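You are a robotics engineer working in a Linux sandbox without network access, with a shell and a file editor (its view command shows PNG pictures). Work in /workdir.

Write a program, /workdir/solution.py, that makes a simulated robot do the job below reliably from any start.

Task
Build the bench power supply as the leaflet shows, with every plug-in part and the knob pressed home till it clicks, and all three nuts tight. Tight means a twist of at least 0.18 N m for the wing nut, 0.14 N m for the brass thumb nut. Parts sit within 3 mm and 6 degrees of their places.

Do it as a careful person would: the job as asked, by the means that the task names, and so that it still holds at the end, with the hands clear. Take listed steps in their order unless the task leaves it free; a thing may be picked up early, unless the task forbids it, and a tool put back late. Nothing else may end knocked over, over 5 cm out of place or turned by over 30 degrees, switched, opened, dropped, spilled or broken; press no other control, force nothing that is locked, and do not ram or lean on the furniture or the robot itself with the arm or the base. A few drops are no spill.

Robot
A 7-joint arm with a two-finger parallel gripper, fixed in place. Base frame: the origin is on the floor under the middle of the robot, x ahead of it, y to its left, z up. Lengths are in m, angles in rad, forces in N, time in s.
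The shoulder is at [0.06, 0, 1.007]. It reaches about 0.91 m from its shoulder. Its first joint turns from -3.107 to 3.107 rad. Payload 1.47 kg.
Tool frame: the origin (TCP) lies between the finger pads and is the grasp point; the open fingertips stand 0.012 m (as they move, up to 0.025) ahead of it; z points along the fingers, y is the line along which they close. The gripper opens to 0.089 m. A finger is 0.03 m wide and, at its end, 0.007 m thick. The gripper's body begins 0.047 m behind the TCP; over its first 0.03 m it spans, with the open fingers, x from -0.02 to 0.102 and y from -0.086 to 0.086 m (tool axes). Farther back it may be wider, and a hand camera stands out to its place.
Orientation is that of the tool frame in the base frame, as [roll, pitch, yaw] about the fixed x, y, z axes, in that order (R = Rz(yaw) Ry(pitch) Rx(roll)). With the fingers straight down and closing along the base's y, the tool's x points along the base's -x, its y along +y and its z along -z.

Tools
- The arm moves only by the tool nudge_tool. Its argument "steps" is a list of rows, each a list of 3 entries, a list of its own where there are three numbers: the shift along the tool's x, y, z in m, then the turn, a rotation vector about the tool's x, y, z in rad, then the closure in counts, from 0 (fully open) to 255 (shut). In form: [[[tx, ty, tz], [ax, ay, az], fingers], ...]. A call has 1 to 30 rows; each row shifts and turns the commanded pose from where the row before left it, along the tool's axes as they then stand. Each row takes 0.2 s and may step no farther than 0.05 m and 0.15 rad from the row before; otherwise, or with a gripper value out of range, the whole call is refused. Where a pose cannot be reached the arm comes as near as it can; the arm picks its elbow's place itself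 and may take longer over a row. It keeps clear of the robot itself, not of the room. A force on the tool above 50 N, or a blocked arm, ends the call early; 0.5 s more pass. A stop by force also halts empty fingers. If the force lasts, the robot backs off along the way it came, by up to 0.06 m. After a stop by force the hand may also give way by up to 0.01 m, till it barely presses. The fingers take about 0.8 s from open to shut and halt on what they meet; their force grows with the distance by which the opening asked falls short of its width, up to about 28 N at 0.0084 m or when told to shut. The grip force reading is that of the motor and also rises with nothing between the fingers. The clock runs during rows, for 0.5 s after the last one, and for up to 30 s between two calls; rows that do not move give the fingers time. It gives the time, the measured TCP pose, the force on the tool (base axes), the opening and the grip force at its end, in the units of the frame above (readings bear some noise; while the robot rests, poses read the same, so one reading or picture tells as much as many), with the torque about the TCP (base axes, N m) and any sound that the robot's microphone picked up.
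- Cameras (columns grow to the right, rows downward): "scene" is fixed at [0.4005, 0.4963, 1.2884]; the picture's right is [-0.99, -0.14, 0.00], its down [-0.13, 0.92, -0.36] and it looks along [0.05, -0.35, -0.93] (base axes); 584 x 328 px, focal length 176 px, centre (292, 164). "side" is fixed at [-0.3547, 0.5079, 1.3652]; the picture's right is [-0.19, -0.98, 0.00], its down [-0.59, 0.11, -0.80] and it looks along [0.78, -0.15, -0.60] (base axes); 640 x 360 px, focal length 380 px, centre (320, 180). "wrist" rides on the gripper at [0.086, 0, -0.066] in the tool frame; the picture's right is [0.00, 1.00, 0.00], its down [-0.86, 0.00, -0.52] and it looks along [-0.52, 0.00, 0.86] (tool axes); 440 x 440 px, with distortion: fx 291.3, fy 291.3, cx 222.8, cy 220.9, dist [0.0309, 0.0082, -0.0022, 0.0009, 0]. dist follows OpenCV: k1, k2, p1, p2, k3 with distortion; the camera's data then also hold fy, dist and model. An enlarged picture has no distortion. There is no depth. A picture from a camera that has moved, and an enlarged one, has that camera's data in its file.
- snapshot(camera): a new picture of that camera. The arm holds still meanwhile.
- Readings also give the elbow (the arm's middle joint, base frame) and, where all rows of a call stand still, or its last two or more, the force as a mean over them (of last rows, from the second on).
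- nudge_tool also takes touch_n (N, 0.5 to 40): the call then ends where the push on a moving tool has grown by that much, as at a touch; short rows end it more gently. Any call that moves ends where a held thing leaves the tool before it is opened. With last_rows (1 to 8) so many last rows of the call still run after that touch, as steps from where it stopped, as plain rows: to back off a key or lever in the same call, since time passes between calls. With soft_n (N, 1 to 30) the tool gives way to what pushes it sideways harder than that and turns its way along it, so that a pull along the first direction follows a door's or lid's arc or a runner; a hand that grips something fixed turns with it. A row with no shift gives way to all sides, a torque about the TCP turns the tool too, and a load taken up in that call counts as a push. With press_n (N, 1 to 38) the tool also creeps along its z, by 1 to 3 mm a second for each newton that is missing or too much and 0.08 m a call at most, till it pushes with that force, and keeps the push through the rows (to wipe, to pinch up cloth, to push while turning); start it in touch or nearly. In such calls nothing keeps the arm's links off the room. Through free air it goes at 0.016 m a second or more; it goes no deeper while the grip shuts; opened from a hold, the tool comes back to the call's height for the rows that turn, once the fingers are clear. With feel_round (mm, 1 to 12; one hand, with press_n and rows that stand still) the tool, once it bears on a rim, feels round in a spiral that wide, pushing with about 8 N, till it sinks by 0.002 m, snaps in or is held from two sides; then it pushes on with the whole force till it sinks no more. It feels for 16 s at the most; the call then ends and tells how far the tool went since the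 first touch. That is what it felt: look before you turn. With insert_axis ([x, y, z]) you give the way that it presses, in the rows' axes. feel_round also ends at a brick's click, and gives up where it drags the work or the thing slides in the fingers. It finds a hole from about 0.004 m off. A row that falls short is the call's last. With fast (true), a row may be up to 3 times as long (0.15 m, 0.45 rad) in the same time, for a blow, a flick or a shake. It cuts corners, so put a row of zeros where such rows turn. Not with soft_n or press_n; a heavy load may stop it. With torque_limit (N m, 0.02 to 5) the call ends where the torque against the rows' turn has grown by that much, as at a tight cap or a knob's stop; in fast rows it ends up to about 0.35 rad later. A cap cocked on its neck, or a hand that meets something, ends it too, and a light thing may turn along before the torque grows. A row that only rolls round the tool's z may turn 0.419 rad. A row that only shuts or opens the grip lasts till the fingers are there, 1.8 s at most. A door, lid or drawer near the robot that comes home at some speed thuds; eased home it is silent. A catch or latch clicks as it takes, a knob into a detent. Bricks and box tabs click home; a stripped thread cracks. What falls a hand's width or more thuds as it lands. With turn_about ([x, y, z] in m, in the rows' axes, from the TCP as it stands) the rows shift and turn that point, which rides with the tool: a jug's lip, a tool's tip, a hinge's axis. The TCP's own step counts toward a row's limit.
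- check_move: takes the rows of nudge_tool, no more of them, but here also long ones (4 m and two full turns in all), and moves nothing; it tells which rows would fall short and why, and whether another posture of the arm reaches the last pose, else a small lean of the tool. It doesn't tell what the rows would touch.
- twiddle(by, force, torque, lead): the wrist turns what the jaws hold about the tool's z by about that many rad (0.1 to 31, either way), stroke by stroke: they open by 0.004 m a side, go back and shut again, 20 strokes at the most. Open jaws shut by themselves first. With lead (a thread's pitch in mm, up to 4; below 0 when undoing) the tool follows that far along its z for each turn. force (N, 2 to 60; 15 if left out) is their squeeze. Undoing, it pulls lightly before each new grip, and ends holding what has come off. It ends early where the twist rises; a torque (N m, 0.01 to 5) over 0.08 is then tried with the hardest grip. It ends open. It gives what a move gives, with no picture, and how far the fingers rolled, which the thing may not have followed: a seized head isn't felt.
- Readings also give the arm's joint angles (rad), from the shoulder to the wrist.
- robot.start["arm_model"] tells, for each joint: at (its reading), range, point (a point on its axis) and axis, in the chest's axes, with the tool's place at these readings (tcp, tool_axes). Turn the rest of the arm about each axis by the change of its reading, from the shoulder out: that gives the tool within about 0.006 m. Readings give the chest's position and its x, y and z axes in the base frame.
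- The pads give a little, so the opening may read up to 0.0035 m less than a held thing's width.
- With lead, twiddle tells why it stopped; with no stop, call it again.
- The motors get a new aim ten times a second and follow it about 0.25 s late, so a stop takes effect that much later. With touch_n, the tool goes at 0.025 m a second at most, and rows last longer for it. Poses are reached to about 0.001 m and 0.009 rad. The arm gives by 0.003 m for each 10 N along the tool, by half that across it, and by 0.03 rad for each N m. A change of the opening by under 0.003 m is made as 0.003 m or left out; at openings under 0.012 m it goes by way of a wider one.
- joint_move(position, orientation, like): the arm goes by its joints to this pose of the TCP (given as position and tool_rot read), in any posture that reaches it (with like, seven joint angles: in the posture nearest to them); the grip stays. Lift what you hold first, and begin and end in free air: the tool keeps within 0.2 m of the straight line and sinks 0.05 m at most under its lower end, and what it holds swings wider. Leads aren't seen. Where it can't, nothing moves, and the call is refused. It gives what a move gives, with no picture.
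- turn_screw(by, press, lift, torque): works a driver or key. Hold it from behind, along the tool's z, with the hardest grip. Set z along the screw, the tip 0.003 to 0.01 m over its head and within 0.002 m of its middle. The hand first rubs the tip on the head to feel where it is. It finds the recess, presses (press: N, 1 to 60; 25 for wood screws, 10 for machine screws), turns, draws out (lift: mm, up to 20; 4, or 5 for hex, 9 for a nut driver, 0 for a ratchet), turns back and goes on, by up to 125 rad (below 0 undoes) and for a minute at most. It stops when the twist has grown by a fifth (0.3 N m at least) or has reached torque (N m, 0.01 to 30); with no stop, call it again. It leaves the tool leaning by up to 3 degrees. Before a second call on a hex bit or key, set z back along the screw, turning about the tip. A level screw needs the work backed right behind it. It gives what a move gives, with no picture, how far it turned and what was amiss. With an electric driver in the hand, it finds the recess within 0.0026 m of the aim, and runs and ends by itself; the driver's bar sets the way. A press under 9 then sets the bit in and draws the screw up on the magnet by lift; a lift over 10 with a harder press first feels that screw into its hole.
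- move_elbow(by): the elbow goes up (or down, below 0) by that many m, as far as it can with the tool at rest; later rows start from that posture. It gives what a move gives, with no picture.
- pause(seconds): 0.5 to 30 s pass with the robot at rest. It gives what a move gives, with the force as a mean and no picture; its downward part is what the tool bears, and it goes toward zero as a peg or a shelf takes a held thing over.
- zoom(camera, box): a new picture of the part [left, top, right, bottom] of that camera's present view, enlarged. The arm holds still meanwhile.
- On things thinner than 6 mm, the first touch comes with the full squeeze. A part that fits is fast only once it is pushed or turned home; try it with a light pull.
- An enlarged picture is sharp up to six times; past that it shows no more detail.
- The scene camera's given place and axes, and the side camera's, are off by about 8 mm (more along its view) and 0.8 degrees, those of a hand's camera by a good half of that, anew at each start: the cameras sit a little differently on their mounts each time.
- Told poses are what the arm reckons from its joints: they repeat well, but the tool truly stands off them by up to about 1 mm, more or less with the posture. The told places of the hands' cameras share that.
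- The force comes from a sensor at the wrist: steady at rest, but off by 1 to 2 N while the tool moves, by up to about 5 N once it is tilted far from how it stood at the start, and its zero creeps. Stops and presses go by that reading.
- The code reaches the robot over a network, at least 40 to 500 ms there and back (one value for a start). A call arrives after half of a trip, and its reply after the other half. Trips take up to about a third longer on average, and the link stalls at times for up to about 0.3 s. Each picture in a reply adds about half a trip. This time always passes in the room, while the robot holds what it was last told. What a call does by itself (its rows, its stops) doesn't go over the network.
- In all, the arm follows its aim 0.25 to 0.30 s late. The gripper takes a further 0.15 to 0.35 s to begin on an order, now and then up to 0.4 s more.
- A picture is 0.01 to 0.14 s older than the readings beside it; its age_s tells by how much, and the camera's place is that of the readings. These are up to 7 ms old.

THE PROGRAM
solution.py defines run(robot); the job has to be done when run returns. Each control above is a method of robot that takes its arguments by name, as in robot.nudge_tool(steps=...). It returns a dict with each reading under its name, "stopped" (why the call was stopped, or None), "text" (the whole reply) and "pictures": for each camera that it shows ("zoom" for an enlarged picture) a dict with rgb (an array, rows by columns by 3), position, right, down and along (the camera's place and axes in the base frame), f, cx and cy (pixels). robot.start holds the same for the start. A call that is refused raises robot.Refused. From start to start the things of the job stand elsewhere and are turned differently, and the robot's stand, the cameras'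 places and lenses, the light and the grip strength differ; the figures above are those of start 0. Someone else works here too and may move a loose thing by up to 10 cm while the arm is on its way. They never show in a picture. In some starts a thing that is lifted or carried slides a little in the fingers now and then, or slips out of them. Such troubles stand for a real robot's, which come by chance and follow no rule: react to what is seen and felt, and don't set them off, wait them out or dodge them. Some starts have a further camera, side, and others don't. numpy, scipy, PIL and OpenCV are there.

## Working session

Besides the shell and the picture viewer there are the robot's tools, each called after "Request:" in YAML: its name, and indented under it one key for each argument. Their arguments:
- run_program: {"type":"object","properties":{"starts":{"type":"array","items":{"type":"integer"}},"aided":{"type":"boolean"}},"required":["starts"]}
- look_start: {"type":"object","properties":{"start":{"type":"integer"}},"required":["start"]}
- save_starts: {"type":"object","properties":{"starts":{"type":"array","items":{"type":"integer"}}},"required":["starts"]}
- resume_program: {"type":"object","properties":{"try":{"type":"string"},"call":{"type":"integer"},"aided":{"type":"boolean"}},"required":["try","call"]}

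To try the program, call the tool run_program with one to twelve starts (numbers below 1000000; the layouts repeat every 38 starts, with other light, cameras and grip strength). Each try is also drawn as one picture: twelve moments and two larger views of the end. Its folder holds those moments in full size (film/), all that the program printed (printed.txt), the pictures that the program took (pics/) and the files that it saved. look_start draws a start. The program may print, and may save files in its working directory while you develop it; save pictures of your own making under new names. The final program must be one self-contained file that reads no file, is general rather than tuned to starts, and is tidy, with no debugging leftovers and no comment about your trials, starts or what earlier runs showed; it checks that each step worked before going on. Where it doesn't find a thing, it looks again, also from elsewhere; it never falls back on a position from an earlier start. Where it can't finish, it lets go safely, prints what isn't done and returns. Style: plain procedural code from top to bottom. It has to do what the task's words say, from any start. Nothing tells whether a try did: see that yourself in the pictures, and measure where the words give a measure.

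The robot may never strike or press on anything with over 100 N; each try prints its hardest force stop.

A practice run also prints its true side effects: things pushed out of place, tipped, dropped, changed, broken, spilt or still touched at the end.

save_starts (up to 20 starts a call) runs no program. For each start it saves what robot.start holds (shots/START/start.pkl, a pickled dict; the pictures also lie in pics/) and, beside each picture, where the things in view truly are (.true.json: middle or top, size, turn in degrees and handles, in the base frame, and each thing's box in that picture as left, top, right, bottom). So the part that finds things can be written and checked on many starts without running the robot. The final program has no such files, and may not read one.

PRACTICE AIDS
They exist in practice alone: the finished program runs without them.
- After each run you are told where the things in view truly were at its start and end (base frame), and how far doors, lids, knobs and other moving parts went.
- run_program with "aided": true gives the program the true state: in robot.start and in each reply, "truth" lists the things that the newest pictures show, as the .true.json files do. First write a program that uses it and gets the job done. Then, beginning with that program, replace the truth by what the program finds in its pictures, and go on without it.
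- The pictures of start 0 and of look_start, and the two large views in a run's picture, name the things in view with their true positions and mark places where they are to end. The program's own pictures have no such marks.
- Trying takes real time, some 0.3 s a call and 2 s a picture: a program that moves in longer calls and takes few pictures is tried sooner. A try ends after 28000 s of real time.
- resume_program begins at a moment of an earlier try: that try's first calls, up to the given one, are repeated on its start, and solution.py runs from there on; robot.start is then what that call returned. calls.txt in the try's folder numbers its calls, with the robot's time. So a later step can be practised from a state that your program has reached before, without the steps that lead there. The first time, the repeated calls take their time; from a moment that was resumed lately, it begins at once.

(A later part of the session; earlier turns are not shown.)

View /workdir/tmp/t.png

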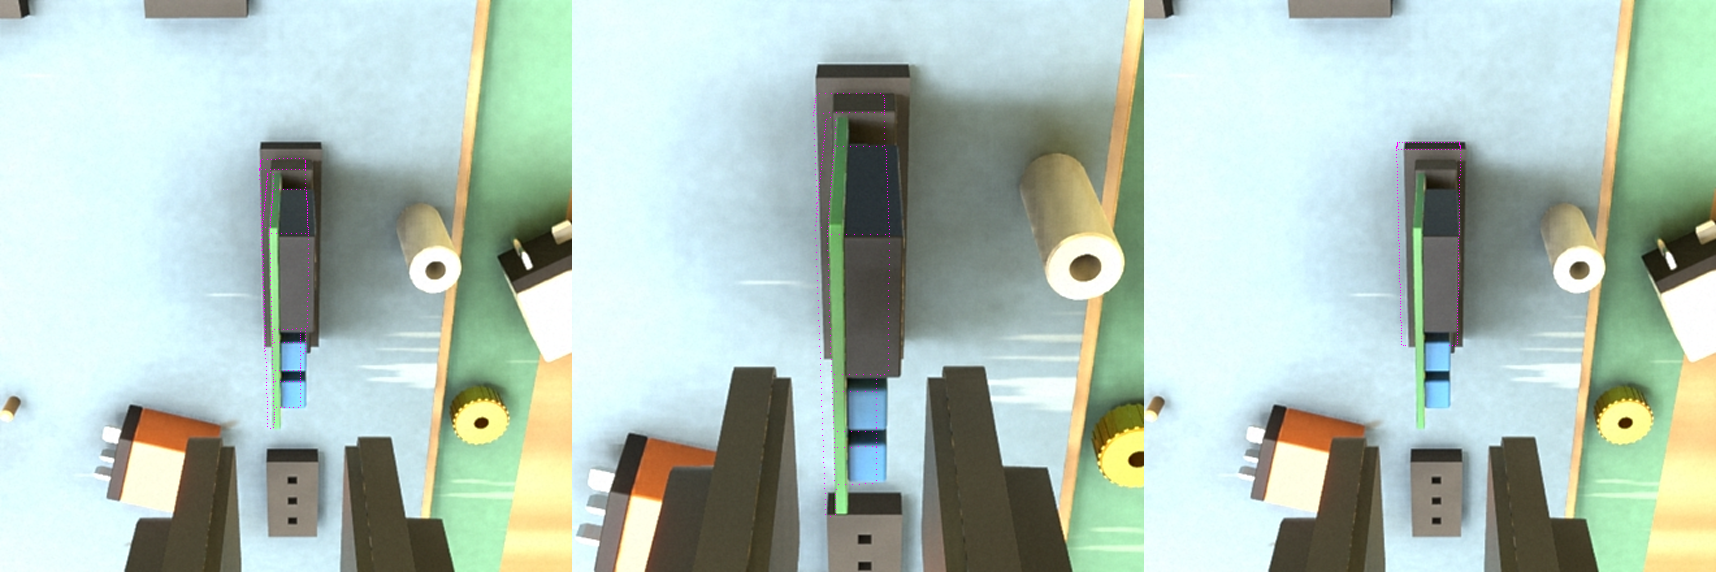

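```bash
cd /workdir && wc -l src/*.py && cat build.sh && cat src/a_geom.py src/b_models.py
```

```text
  155 src/a_geom.py
  294 src/b_models.py
  115 src/c_edges.py
  292 src/d_find.py
  185 src/e_arm.py
  241 src/f_look.py
  203 src/g_plan.py
  174 src/h_hand.py
   63 src/y_debug.py
   21 src/z_arm.py
   24 src/z_exp.py
   10 src/z_survey.py
 1777 total
#!/bin/bash
# build.sh MAIN [CHECKPOINT.pkl] : concatenates the sources, with src/MAIN.py as the last piece
cd /workdir; cat src/[a-x]_*.py src/y_debug.py > solution.py
if [ -n "$2" ]; then python -c "
import zlib,base64,sys,re
print('STATE =',repr(base64.b64encode(zlib.compress(open('$2','rb').read())).decode())); print('CALLS[0] =',int('$2'[-8:-4]))" >> solution.py; fi
cat src/$1.py >> solution.py
import cv2
import numpy as np
from scipy.spatial.transform import Rotation

UP = np.array([0.0, 0.0, 1.0])
OPEN = 89.0


# ---------------------------------------------------------------- poses

def unit(v):
    v = np.asarray(v, float)
    return v / np.maximum(np.linalg.norm(v, axis=-1, keepdims=True), 1e-12)


def turn(axis, degrees):
    return Rotation.from_rotvec(unit(axis) * np.radians(degrees)).as_matrix()


def frame(position=(0, 0, 0), axes=np.eye(3)):
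    pose = np.eye(4)
    pose[:3, :3], pose[:3, 3] = axes, position
    return pose


def inverse(pose):
    return frame(-pose[:3, :3].T @ pose[:3, 3], pose[:3, :3].T)


def apply(pose, points):
    return np.asarray(points, float) @ pose[:3, :3].T + pose[:3, 3]


def shifted(pose, offset):
    return frame(offset) @ pose


def raised(pose, height):
    return shifted(pose, UP * height)


def twist(step):
    """The pose made by a shift (mm) and a rotation vector (rad)."""
    return frame(step[:3], Rotation.from_rotvec(step[3:]).as_matrix())


def rotation_vector(axes):
    return Rotation.from_matrix(axes[:3, :3]).as_rotvec()


def degrees_between(a, b):
    return np.degrees(np.arccos(np.clip(unit(a) @ unit(b), -1, 1)))


def swing(a, b):
    """The shortest rotation that takes direction a to direction b."""
    return turn(np.cross(a, b), degrees_between(a, b))


# ---------------------------------------------------------------- shapes

def prism(low, high, colour, fillet=0.0):
    """A convex solid between two rings of corners."""
    low, high = np.array(low, float), np.array(high, float)
    middle = (low.mean(0) + high.mean(0)) / 2
    sides = np.cross(np.roll(low, -1, 0) - low, high - low)
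    cap = np.cross(low[1] - low[0], low[2] - low[1])
    normals = unit(np.vstack([sides, cap, cap]))
    anchors = np.vstack([low, low[0], high[0]])
    normals *= np.sign(np.sum(normals * (anchors - middle), 1))[:, None]
    return dict(low=low, high=high, normals=normals, offsets=np.sum(normals * anchors, 1),
                colour=colour, fillet=fillet)


def box(x, y, z, colour, fillet=0.0, at=(0, 0)):
    """A box of x by y, from z[0] up to z[1]."""
    ring = np.array([[-x, -y], [x, -y], [x, y], [-x, y]]) / 2 + at
    return prism(np.c_[ring, [z[0]] * 4], np.c_[ring, [z[1]] * 4], colour, fillet)


def rod(diameter, z, colour, fillet=0.0, at=(0, 0), top=None, sides=28):
    """A cylinder, or a cone's stump if its top has another diameter."""
    angles = (np.arange(sides) + 0.5) * 2 * np.pi / sides
    ring = np.c_[np.cos(angles), np.sin(angles)] / 2
    return prism(np.c_[ring * diameter + at, [z[0]] * sides],
                 np.c_[ring * (top or diameter) + at, [z[1]] * sides], colour, fillet)


def moved(solids, pose):
    return [prism(apply(pose, s['low']), apply(pose, s['high']), s['colour'], s['fillet'])
            for s in solids]


def inside(solids, points, margin=0.0):
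    found = np.zeros(len(points), bool)
    for s in solids:
        found |= (points @ s['normals'].T - s['offsets']).max(1) < margin
    return found


def hidden(solids, points, eye):
    """Which points have one of the solids between them and the eye."""
    rays = unit(eye - points)
    found = np.zeros(len(points), bool)
    for s in solids:
        room = s['offsets'] - 0.05 - points @ s['normals'].T
        rate = rays @ s['normals'].T
        reach = room / np.where(np.abs(rate) < 1e-9, 1e-9, rate)
        enter = np.where(rate < 0, reach, 0.0).max(1)
        leave = np.where(rate >= 0, reach, 1e9).min(1)
        found |= np.maximum(enter, 0.0) < leave
    return found


def edge_samples(solids, spacing):
    """Rows of point, direction, the two faces' normals, fillet and length along all edges."""
    rows = []
    for s in solids:
        low, high, normals, n = s['low'], s['high'], s['normals'], len(s['low'])
        for i in range(n):
            j = (i + 1) % n
            for a, b, other in ((low[i], low[j], n), (high[i], high[j], n + 1),
                                (low[i], high[i], (i - 1) % n)):
                length = np.linalg.norm(b - a)
                count = max(1, int(length / spacing + 0.37))
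                if length > 0.3:
                    rest = np.r_[(b - a) / length, normals[i], normals[other], s['fillet'],
                                 length / count]
                    rows += [np.r_[a + (b - a) * (k + 0.5) / count, rest] for k in range(count)]
    rows = np.array(rows)
    return rows[~inside(solids, rows[:, :3], -0.1)]


def face_samples(solids, spacing):
    """Points on the outside of the solids, with their normals times their areas and colours."""
    points, areas, colours = [], [], []
    for s in solids:
        low, high, n = s['low'], s['high'], len(s['low'])
        quads = [(low[i], low[(i + 1) % n], high[(i + 1) % n], high[i], i) for i in range(n)]
        for ring, face in ((low, n), (high, n + 1)):
            quads += [(ring[i], ring[i + 1], ring[n - 2 - i], ring[n - 1 - i], face)
                      for i in range(n // 2 - 1)]
        for a, b, c, d, face in quads:
            whole = np.linalg.norm(np.cross(c - a, d - b)) / 2
            count = max(1, round(whole / spacing ** 2))
            order = np.arange(count)[:, None]
            u, v = (order + 0.5) / count, ((order + len(points)) * 0.618034) % 1
            u, v = (u, v) if np.linalg.norm(b - a) > np.linalg.norm(d - a) else (v, u)
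            area = whole / count
            points.append((a + (b - a) * u) * (1 - v) + (d + (c - d) * u) * v)
            areas += [s['normals'][face] * area] * len(u)
            colours += [s['colour']] * len(u)
    points, areas, colours = np.vstack(points), np.array(areas), np.array(colours)
    outer = ~inside(solids, points + 0.02 * unit(areas))
    return points[outer], areas[outer], colours[outer]


# ---------------------------------------------------------------- the kit and the bench
# A part's frame has its origin in the middle of the face it sits on, and its axes as mounted.

def pins(x, y, places):
    return [box(x, y, (-6, 0), 'steel', at=place) for place in places]


def hole(diameter, z, at=(0, 0), colour='hole'):
    return rod(diameter, (z - 0.05, z + 0.05), colour, at=at, sides=16)


def relay(colour):
    return [box(21, 28, (0, 5), 'black', 0.7), box(21, 28, (5, 34), colour, 0.7),
            box(12.4, 4, (34, 34.8), 'black', at=(0, 9)),
            *pins(5, 1.6, [(-5, 6.3), (5, 6.3)]), *pins(1.6, 5.6, [(0, -7)])]


def fuse(colour):
    return [box(29, 9, (0, 19), colour, 0.7), box(29, 10.2, (19, 22), colour, 0.5),
            *pins(8, 1.6, [(-8.5, 0), (8.5, 0)])]


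def wing(side):
    ring = [(5, 2.3), (8.9, 2.3), (16, 10.3), (16, 16.7), (10, 16.7), (5, 8.2)]
    return prism([(side * x, -1.5, z) for x, z in ring], [(side * x, 1.5, z) for x, z in ring],
                 'steel')


def kind(solids, colour, symmetry, grips, **more):
    """symmetry: like turns about z (0 if round). grips: closing axis, width, z from and to,
    half breadth of the face that the pads meet, and its x and y if it is off the middle."""
    return dict(dict(solids=solids, colour=colour, symmetry=symmetry, grips=grips, holders=[],
                     spins=symmetry == 0, reversible=False, squeeze=OPEN), **more)


RELAY_GRIPS = [('y', 28, 0, 34, 10.5), ('x', 21, 0, 34, 14), ('z', 40.4, 14.2, 14.2, 2)]
FUSE_GRIPS = [('y', 10.2, 0, 22, 14.5), ('x', 29, 0, 22, 4.5), ('z', 28, 8, 8, 1)]
KINDS = {
    'rubber pad': kind([rod(54, (0, 2.6), 'rubber', 0.4, sides=32), hole(7, 2.6), hole(7, 0)],
                       'rubber', 0, [('x', 54, 0, 2.6, 0)], reversible=True, squeeze=4.0),
    'transformer': kind([rod(50.2, (0, 4), 'copper', top=58.2, sides=32),
                         rod(58.2, (4, 24), 'copper', sides=32),
                         rod(58.2, (24, 28), 'copper', top=50.2, sides=32),
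                         rod(28, (-0.05, 28.05), 'core')],
                        'copper', 0, [('x', 58.2, 4, 24, 0), ('z', 28, 14, 14, 25)],
                        reversible=True),
    'clamp disc': kind([rod(48, (0, 2), 'black', sides=32), rod(47.4, (2, 6), 'steel', 0.3, sides=32),
                        hole(7, 6), hole(7, 0)], 'steel', 0, [('x', 48, 0, 6, 0)]),
    'wing nut': kind([rod(13.6, (0, 8.5), 'steel', 0.5), hole(6.5, 0), hole(6.5, 8.5),
                      wing(-1), wing(1)],
                     'steel', 2, [('y', 3, 13, 16.7, 13), ('x', 31.6, 10.3, 16.7, 0, 0, -1.5),
                                  ('z', 16.7, 8.3, 8.3, 2)], spins=True),
    'capacitor': kind([rod(22.8, (0, 1.1), 'blue', top=25), rod(25, (1.1, 2), 'blue'),
                       rod(25.04, (2, 6.1), 'steel'), rod(25, (6.1, 30.8), 'blue'),
                       rod(25.04, (30.8, 35), 'yellow'), rod(25, (35, 41), 'blue'),
                       rod(25, (41, 42), 'blue', top=23), rod(19.7, (42, 42.3), 'steel')],
                      'blue', 0, [('x', 25, 2, 41, 0), ('z', 42.3, 21, 21, 9)]),
    'rectifier': kind([box(28, 28, (0, 11), 'black', 0.8), box(28, 28, (11, 14), 'steel'),
                       *[box(1.6, 28, (14, 30), 'steel', at=(x, 0))
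                         for x in np.linspace(-13.2, 13.2, 6)],
                       *pins(6, 1.6, [(-8, -8), (8, -8), (-8, 8), (8, 8)])],
                      'steel', 2, [('x', 28, 0, 30, 14), ('y', 28, 0, 30, 14), ('z', 36, 12, 12, 7)]),
    'terminal block': kind([box(13, 31, (0, 23), 'green', 0.7),
                            *pins(2, 2, [(0, -10), (0, 0), (0, 10)]),
                            *[rod(5.6, (23, 23.3), 'steel', at=(0, y), sides=12) for y in (-10, 0, 10)]],
                           'green', 2, [('x', 13, 0, 23, 15.5), ('y', 31, 0, 23, 6.5), ('z', 29.3, 8.6, 8.6, 1)],
                           holders=[(345, 30)]),
    'regulator card': kind([box(10, 60, (0, 10), 'black', 0.3),
                            box(2, 58, (10, 52), 'card', at=(-3.2, 0)),
                            box(9, 26, (14, 48), 'black', 0.3, at=(2.3, 14.2)),
                            *[box(7.3, 9, (37, 47), 'blue', 0.7, at=(1.45, y)) for y in (-8.2, -20.4)],
                            *pins(1.6, 17, [(0, 14)]), *pins(1.6, 27, [(0, -13)])],
                           'card', 1, [('x', 11, 14, 48, 16, 1.3, 8), ('y', 60, 0, 10, 5)],
                           holders=[(344, 130)]),
    'orange relay': kind(relay('orange'), 'orange', 1, RELAY_GRIPS),
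    'white relay': kind(relay('white'), 'white', 1, RELAY_GRIPS),
    'purple relay': kind(relay('purple'), 'purple', 1, RELAY_GRIPS),
    'red fuse': kind(fuse('red'), 'red', 2, FUSE_GRIPS, holders=[(-200, 90), (-200, 145)]),
    'yellow fuse': kind(fuse('yellow'), 'yellow', 2, FUSE_GRIPS, holders=[(-200, 90), (-200, 145)]),
    'spacer': kind([rod(14, (0, 35), 'white'), hole(5.8, 0), hole(5.8, 35)], 'white', 0,
                   [('x', 14, 0, 35, 0), ('z', 35, 17.5, 17.5, 5)], reversible=True),
    'meter panel': kind([box(180, 40, (0, 6), 'black'), box(52, 28, (6, 13), 'white', 0.5, at=(-22, 0)),
                         box(44, 20, (13, 13.05), 'red', at=(-22, 0)),
                         rod(11.6, (6, 8), 'steel', at=(34, 0), sides=12),
                         rod(6, (8, 17.3), 'steel', 0.7, at=(34, 0), sides=16),
                         hole(6.3, 6, (-75, 0)), hole(6.3, 6, (75, 0))],
                        'red', 1, [('y', 40, 0, 6, 20)], mark=(-22, 0, 13)),
    'knob': kind([rod(22.1, (0, 10.5), 'red'), rod(22.1, (10.5, 14.5), 'red'),
                  rod(22.1, (14.5, 17), 'red', top=19), hole(6.5, 0)],
                 'red', 0, [('x', 22.1, 0, 15, 0), ('z', 17, 8.5, 8.5, 8)]),
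    'thumb nut': kind([rod(12.7, (0, 3), 'brass'), rod(20, (3, 13), 'brass', 0.5),
                       hole(5.6, 0), hole(5.6, 13)],
                      'brass', 0, [('x', 20, 3, 13, 0), ('z', 13, 6.5, 6.5, 5)]),
}

# The leaflet's steps in their order: the part, its seat, how it is fixed, and how far above its
# seat it meets its stud or socket.
LEAFLET = [
    ('rubber pad', (-97, 209, 12), 'slide', 45), ('transformer', (-97, 209, 14.6), 'slide', 42.4),
    ('clamp disc', (-97, 209, 42.6), 'slide', 14.4), ('wing nut', (-97, 209, 48.6), 'screw', 8.4),
    ('capacitor', (20, 216, 12), 'plug', 12.2), ('capacitor', (64, 216, 12), 'plug', 12.2),
    ('rectifier', (-30, 216, 20), 'plug', 8),
    ('terminal block', (116, 132, 20), 'plug', 8), ('regulator card', (116, 206, 20), 'plug', 8),
    ('orange relay', (-12, 158, 20), 'plug', 8), ('white relay', (26, 158, 20), 'plug', 8),
    ('purple relay', (64, 158, 20), 'plug', 8),
    ('yellow fuse', (-62, 144, 20), 'plug', 8), ('red fuse', (-108, 144, 20), 'plug', 8),
    ('spacer', (-75, 100, 12), 'slide', 47), ('spacer', (75, 100, 12), 'slide', 47),
    ('meter panel', (0, 100, 47), 'slide', 12),
    ('thumb nut', (-75, 100, 53), 'screw', 6), ('thumb nut', (75, 100, 53), 'screw', 6),
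    ('knob', (34, 100, 55), 'plug', 9.3),
]

BOARD_MIDDLE = np.array([0.0, 162.3, 12.0])
SOCKETS = [
    *[box(26.8, 33.8, (12, 28), 'black', at=(x, 158)) for x in (-12, 26, 64)],
    *[box(34.8, 14.8, (12, 28), 'black', at=(x, 144)) for x in (-108, -62)],
    box(33.8, 33.8, (12, 28), 'ivory', at=(-30, 216)),
    box(15.8, 65.8, (12, 28), 'ivory', at=(116, 206)),
    box(18.8, 36.8, (12, 28), 'card', at=(116, 132)),
    *[rod(31.2, (12, 24.2), 'mirror', at=(x, 216)) for x in (20, 64)],
    *[hole(28.7, 24.2, (x, 216), 'mirror') for x in (20, 64)],
    *[rod(4.9, (12, 59), 'mirror', 1.0, at=(x, 100), sides=12) for x in (-75, 75)],
    rod(5.9, (12, 57), 'mirror', 1.0, at=(-97, 209), sides=12),
]
BOARD = [box(268, 170, (0, 10), 'steel', at=BOARD_MIDDLE[:2]),
         box(262, 164, (10, 12), 'board', at=BOARD_MIDDLE[:2])]
HOLDERS = [
    *[box(27, 34, (0, 8), 'black', at=(x, 215)) for x in (200, 260, 320)],
    *[box(35, 15, (0, 8), 'black', at=(-200, y)) for y in (90, 145)],
    box(19, 37, (0, 8), 'black', at=(345, 30)), box(34, 34, (0, 8), 'black', at=(-265, 210)),
    box(16, 66, (0, 8), 'black', at=(344, 130)),
]
RESTS = [
    *[box(20, 8, (0, 6), 'wood', at=(x, y)) for x in (-124, 124) for y in (73, 251.5)],
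    *[box(8, 20, (0, 6), 'wood', at=(x, y)) for x in (-139, 139) for y in (86, 238.5)],
    *[rod(5.5, (0, 10), 'wood', at=(x, 69), sides=8) for x in (187, 241)],
    *[rod(30, (0, 10), 'wood', at=(-340, y)) for y in (30, 210)],
    *[rod(5.5, (10, 18), 'wood', at=(-340, y), sides=8) for y in (30, 210)],
    *[box(12, 40, (0, 10), 'wood', at=(x, 0)) for x in (-50, 50)],
]
DESK_TOP = -11.0
GROUND = [box(1310, 600, (-30, DESK_TOP - 0.1), 'wood', at=(211, 218)),
          box(872, 590, (-20, DESK_TOP), 'mat', at=(-2, 217)),
          box(792, 305, (DESK_TOP, -0.1), 'wood', at=(0, 108.5)),
          box(786, 299, (-1, 0), 'plate', at=(0, 108.5))]
FURNITURE = [
    prism([(-214, 277, -11), (214, 277, -11), (214, 430, -11), (-214, 430, -11)],
          [(-214, 423, 255), (214, 423, 255), (214, 430, 255), (-214, 430, 255)], 'any'),
    box(296, 230, (-11, 80), 'any', at=(378, 392)), box(210, 220, (-11, 82), 'any', at=(-333, 400)),
    box(190, 215, (-11, 28), 'any', at=(600, 100)), box(300, 300, (-11, 36), 'any', at=(572, -237)),
    box(240, 260, (-11, 150), 'any', at=(600, -240)), box(1400, 40, (-11, 900), 'any', at=(100, 530)),
]


def make_shape(solids, spacing, samples=450):
    """Solids with samples of their edges and of their coloured faces."""
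    corners = np.vstack([np.vstack([s['low'], s['high']]) for s in solids])
    middle = (corners.min(0) + corners.max(0)) / 2
    area = np.linalg.norm(face_samples(solids, 5)[1], axis=1).sum()
    points, areas, colours = face_samples(solids, np.sqrt(area / samples))
    shown = np.isin(colours, MATERIALS) & ~inside(solids, points + 4.2 * unit(areas))
    edges = edge_samples(solids, spacing)
    hull = np.vstack([edges[::len(edges) // 90 + 1, :3], corners[::len(corners) // 70 + 1]])
    return dict(solids=solids, edges=edges, corners=corners, middle=middle,
                radius=np.linalg.norm(corners - middle, axis=1).max(),
                hull=hull, body=hull[hull[:, 2] > -0.1],
                faces=(points[shown].astype('f4'), areas[shown].astype('f4'),
                       np.array([MATERIALS.index(c) for c in colours[shown]])))


def make_parts():
    """One record for each part of the leaflet; its pose is None until it has been found."""
    shapes = {name: {**info, **make_shape(info['solids'], 2.5 if name == 'meter panel' else 1.2)}
              for name, info in KINDS.items()}
    return [dict(name=name, shape=shapes[name], seat=frame(seat), fixing=fixing, entry=entry,
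                 pose=None, placed=False, done=False) for name, seat, fixing, entry in LEAFLET]


def middle_of(part):
    return apply(part['pose'], part['shape']['middle'])


def solids_of(parts):
    return [s for p in parts if p['pose'] is not None for s in moved(p['shape']['solids'], p['pose'])]


def others(job, part=None):
    return [p for p in job['parts'] if p is not part and p is not job['held']]


def fixtures(job):
    return HOLDERS + RESTS + moved(BOARD + SOCKETS, job['board'])


# ---------------------------------------------------------------- the hand

LENS = frame((86, 0, -66), np.array([[0, 1, 0], [-0.8563, 0, -0.5165], [-0.5165, 0, 0.8563]]).T)


def tip_depth(gap):
    """How far the fingertips stand ahead of the TCP."""
    return 25.0 - 0.0108 * (gap / 2 - 9.8) ** 2


def finger_solids(gap):
    tip, solids = tip_depth(gap), []
    for side in (-1, 1):
        solids += [box(32, 8, (tip - 40, tip + 0.5), 'any', at=(0, side * (gap / 2 + 3.5))),
                   box(19, 8, (tip - 45, tip - 7), 'any', at=(0, side * (gap / 2 + 10.5))),
                   box(30, 45, (-80, tip - 39), 'any', at=(0, side * (gap / 2 + 24)))]
    return solids


def lattice(xs, ys, zs):
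    return np.stack(np.meshgrid(xs, ys, zs), -1).reshape(-1, 3).astype(float)


def finger_points(width, gap):
    """Points round the fingers as they close from this gap on a thing of this width."""
    tip = max(tip_depth(width), tip_depth(gap))
    pad = np.linspace(width / 2 + 0.7, gap / 2 + 7, 5)
    back = gap / 2 + np.array([10.5, 13.5])
    one = np.vstack([
        lattice(np.linspace(-13.5, 13.5, 10), pad, [tip]),
        lattice([-15.5, 15.5], pad, tip - np.array([2, 5, 8, 12, 16, 21, 27, 33, 39])),
        lattice([-7, -2, 2, 7], back, [tip - 8]),
        lattice([-8.5, 8.5], back, tip - np.array([11, 17, 24, 32])),
        *[lattice([-14, 0, 14], [gap / 2 + y], [tip - z])
          for y, z in ((10, 40), (17, 42), (23, 49), (30, 53), (37, 55), (44, 58))]])
    return np.vstack([one, one * [1, -1, 1]])


BODY_POINTS = np.vstack([
    lattice(np.linspace(-23, 23, 5), np.linspace(-48, 48, 9), [-47]),
    *[lattice([-x, x], np.linspace(-48, 48, 9), [z]) for x, z in ((27, -62), (30, -80), (36, -115))],
    lattice([-54, -42], [-18, -6, 6, 18], [-79, -100, -121]),
    *[lattice([x], [-12, 0, 12], [z])
      for x, z in ((74, -76), (84, -67), (94, -61), (101, -72), (108, -83), (60, -92), (48, -102))],
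    *[lattice([50 * np.cos(a)], [50 * np.sin(a)], [-150, -190]) for a in np.arange(12) * np.pi / 6]])


# ---------------------------------------------------------------- room to move

MAP_CORNER = np.array([-620.0, -300.0])
MAP_SIZE = (860, 1340)
MARGINS = (0.7, 1.5, 3.0, 5.0)


def draw_heights(heights, solids):
    for s in solids:
        corners = np.vstack([s['low'], s['high']])[:, :2] - MAP_CORNER
        x0, y0 = np.maximum(np.floor(corners.min(0)).astype(int), 0)
        x1, y1 = np.minimum(np.ceil(corners.max(0)).astype(int) + 1, MAP_SIZE[::-1])
        if x1 <= x0 or y1 <= y0:
            continue
        x, y = np.meshgrid(np.arange(x0, x1) + MAP_CORNER[0], np.arange(y0, y1) + MAP_CORNER[1])
        top, bottom = np.full(x.shape, 1e4), np.full(x.shape, -1e4)
        for (nx, ny, nz), offset in zip(s['normals'], s['offsets']):
            level = (offset + 0.3 * np.hypot(nx, ny) - nx * x - ny * y) / (nz if abs(nz) > 1e-6 else 1e-6)
            top, bottom = (np.minimum(top, level), bottom) if nz >= -1e-6 else (top, np.maximum(bottom, level))
        patch = heights[y0:y1, x0:x1]
        patch[:] = np.where(top >= bottom, np.maximum(patch, top), patch)
    return heights


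def widen(heights, margin):
    reach = int(np.ceil(margin))
    x, y = np.meshgrid(*[np.arange(-reach, reach + 1)] * 2)
    return cv2.dilate(heights, (np.hypot(x, y) <= margin + 0.35).astype('u1'))


def height_maps(job, part=None):
    """The height of all things but this part and the held one, widened by each of the margins."""
    heights = draw_heights(job['ground'].copy(), fixtures(job) + solids_of(others(job, part)))
    return {margin: widen(heights, margin) for margin in (*MARGINS, 9.0)}


def cell(x, y):
    left, front = (MAP_CORNER - 0.5).tolist()
    return (np.clip(y - front, 0, MAP_SIZE[0] - 1).astype('i4') * MAP_SIZE[1]
            + np.clip(x - left, 0, MAP_SIZE[1] - 1).astype('i4'))


def height_at(heights, points):
    return heights.take(cell(points[..., 0], points[..., 1]))


def headroom(heights, poses, points):
    """How far the points could sink, at each of the poses, before they touch."""
    x, y, z = (np.asarray(poses, 'f4')[..., i, :] @ np.vstack([points.T, np.ones(len(points))]).astype('f4')
               for i in range(3))
    return (z - heights.take(cell(x, y))).min(-1)
```

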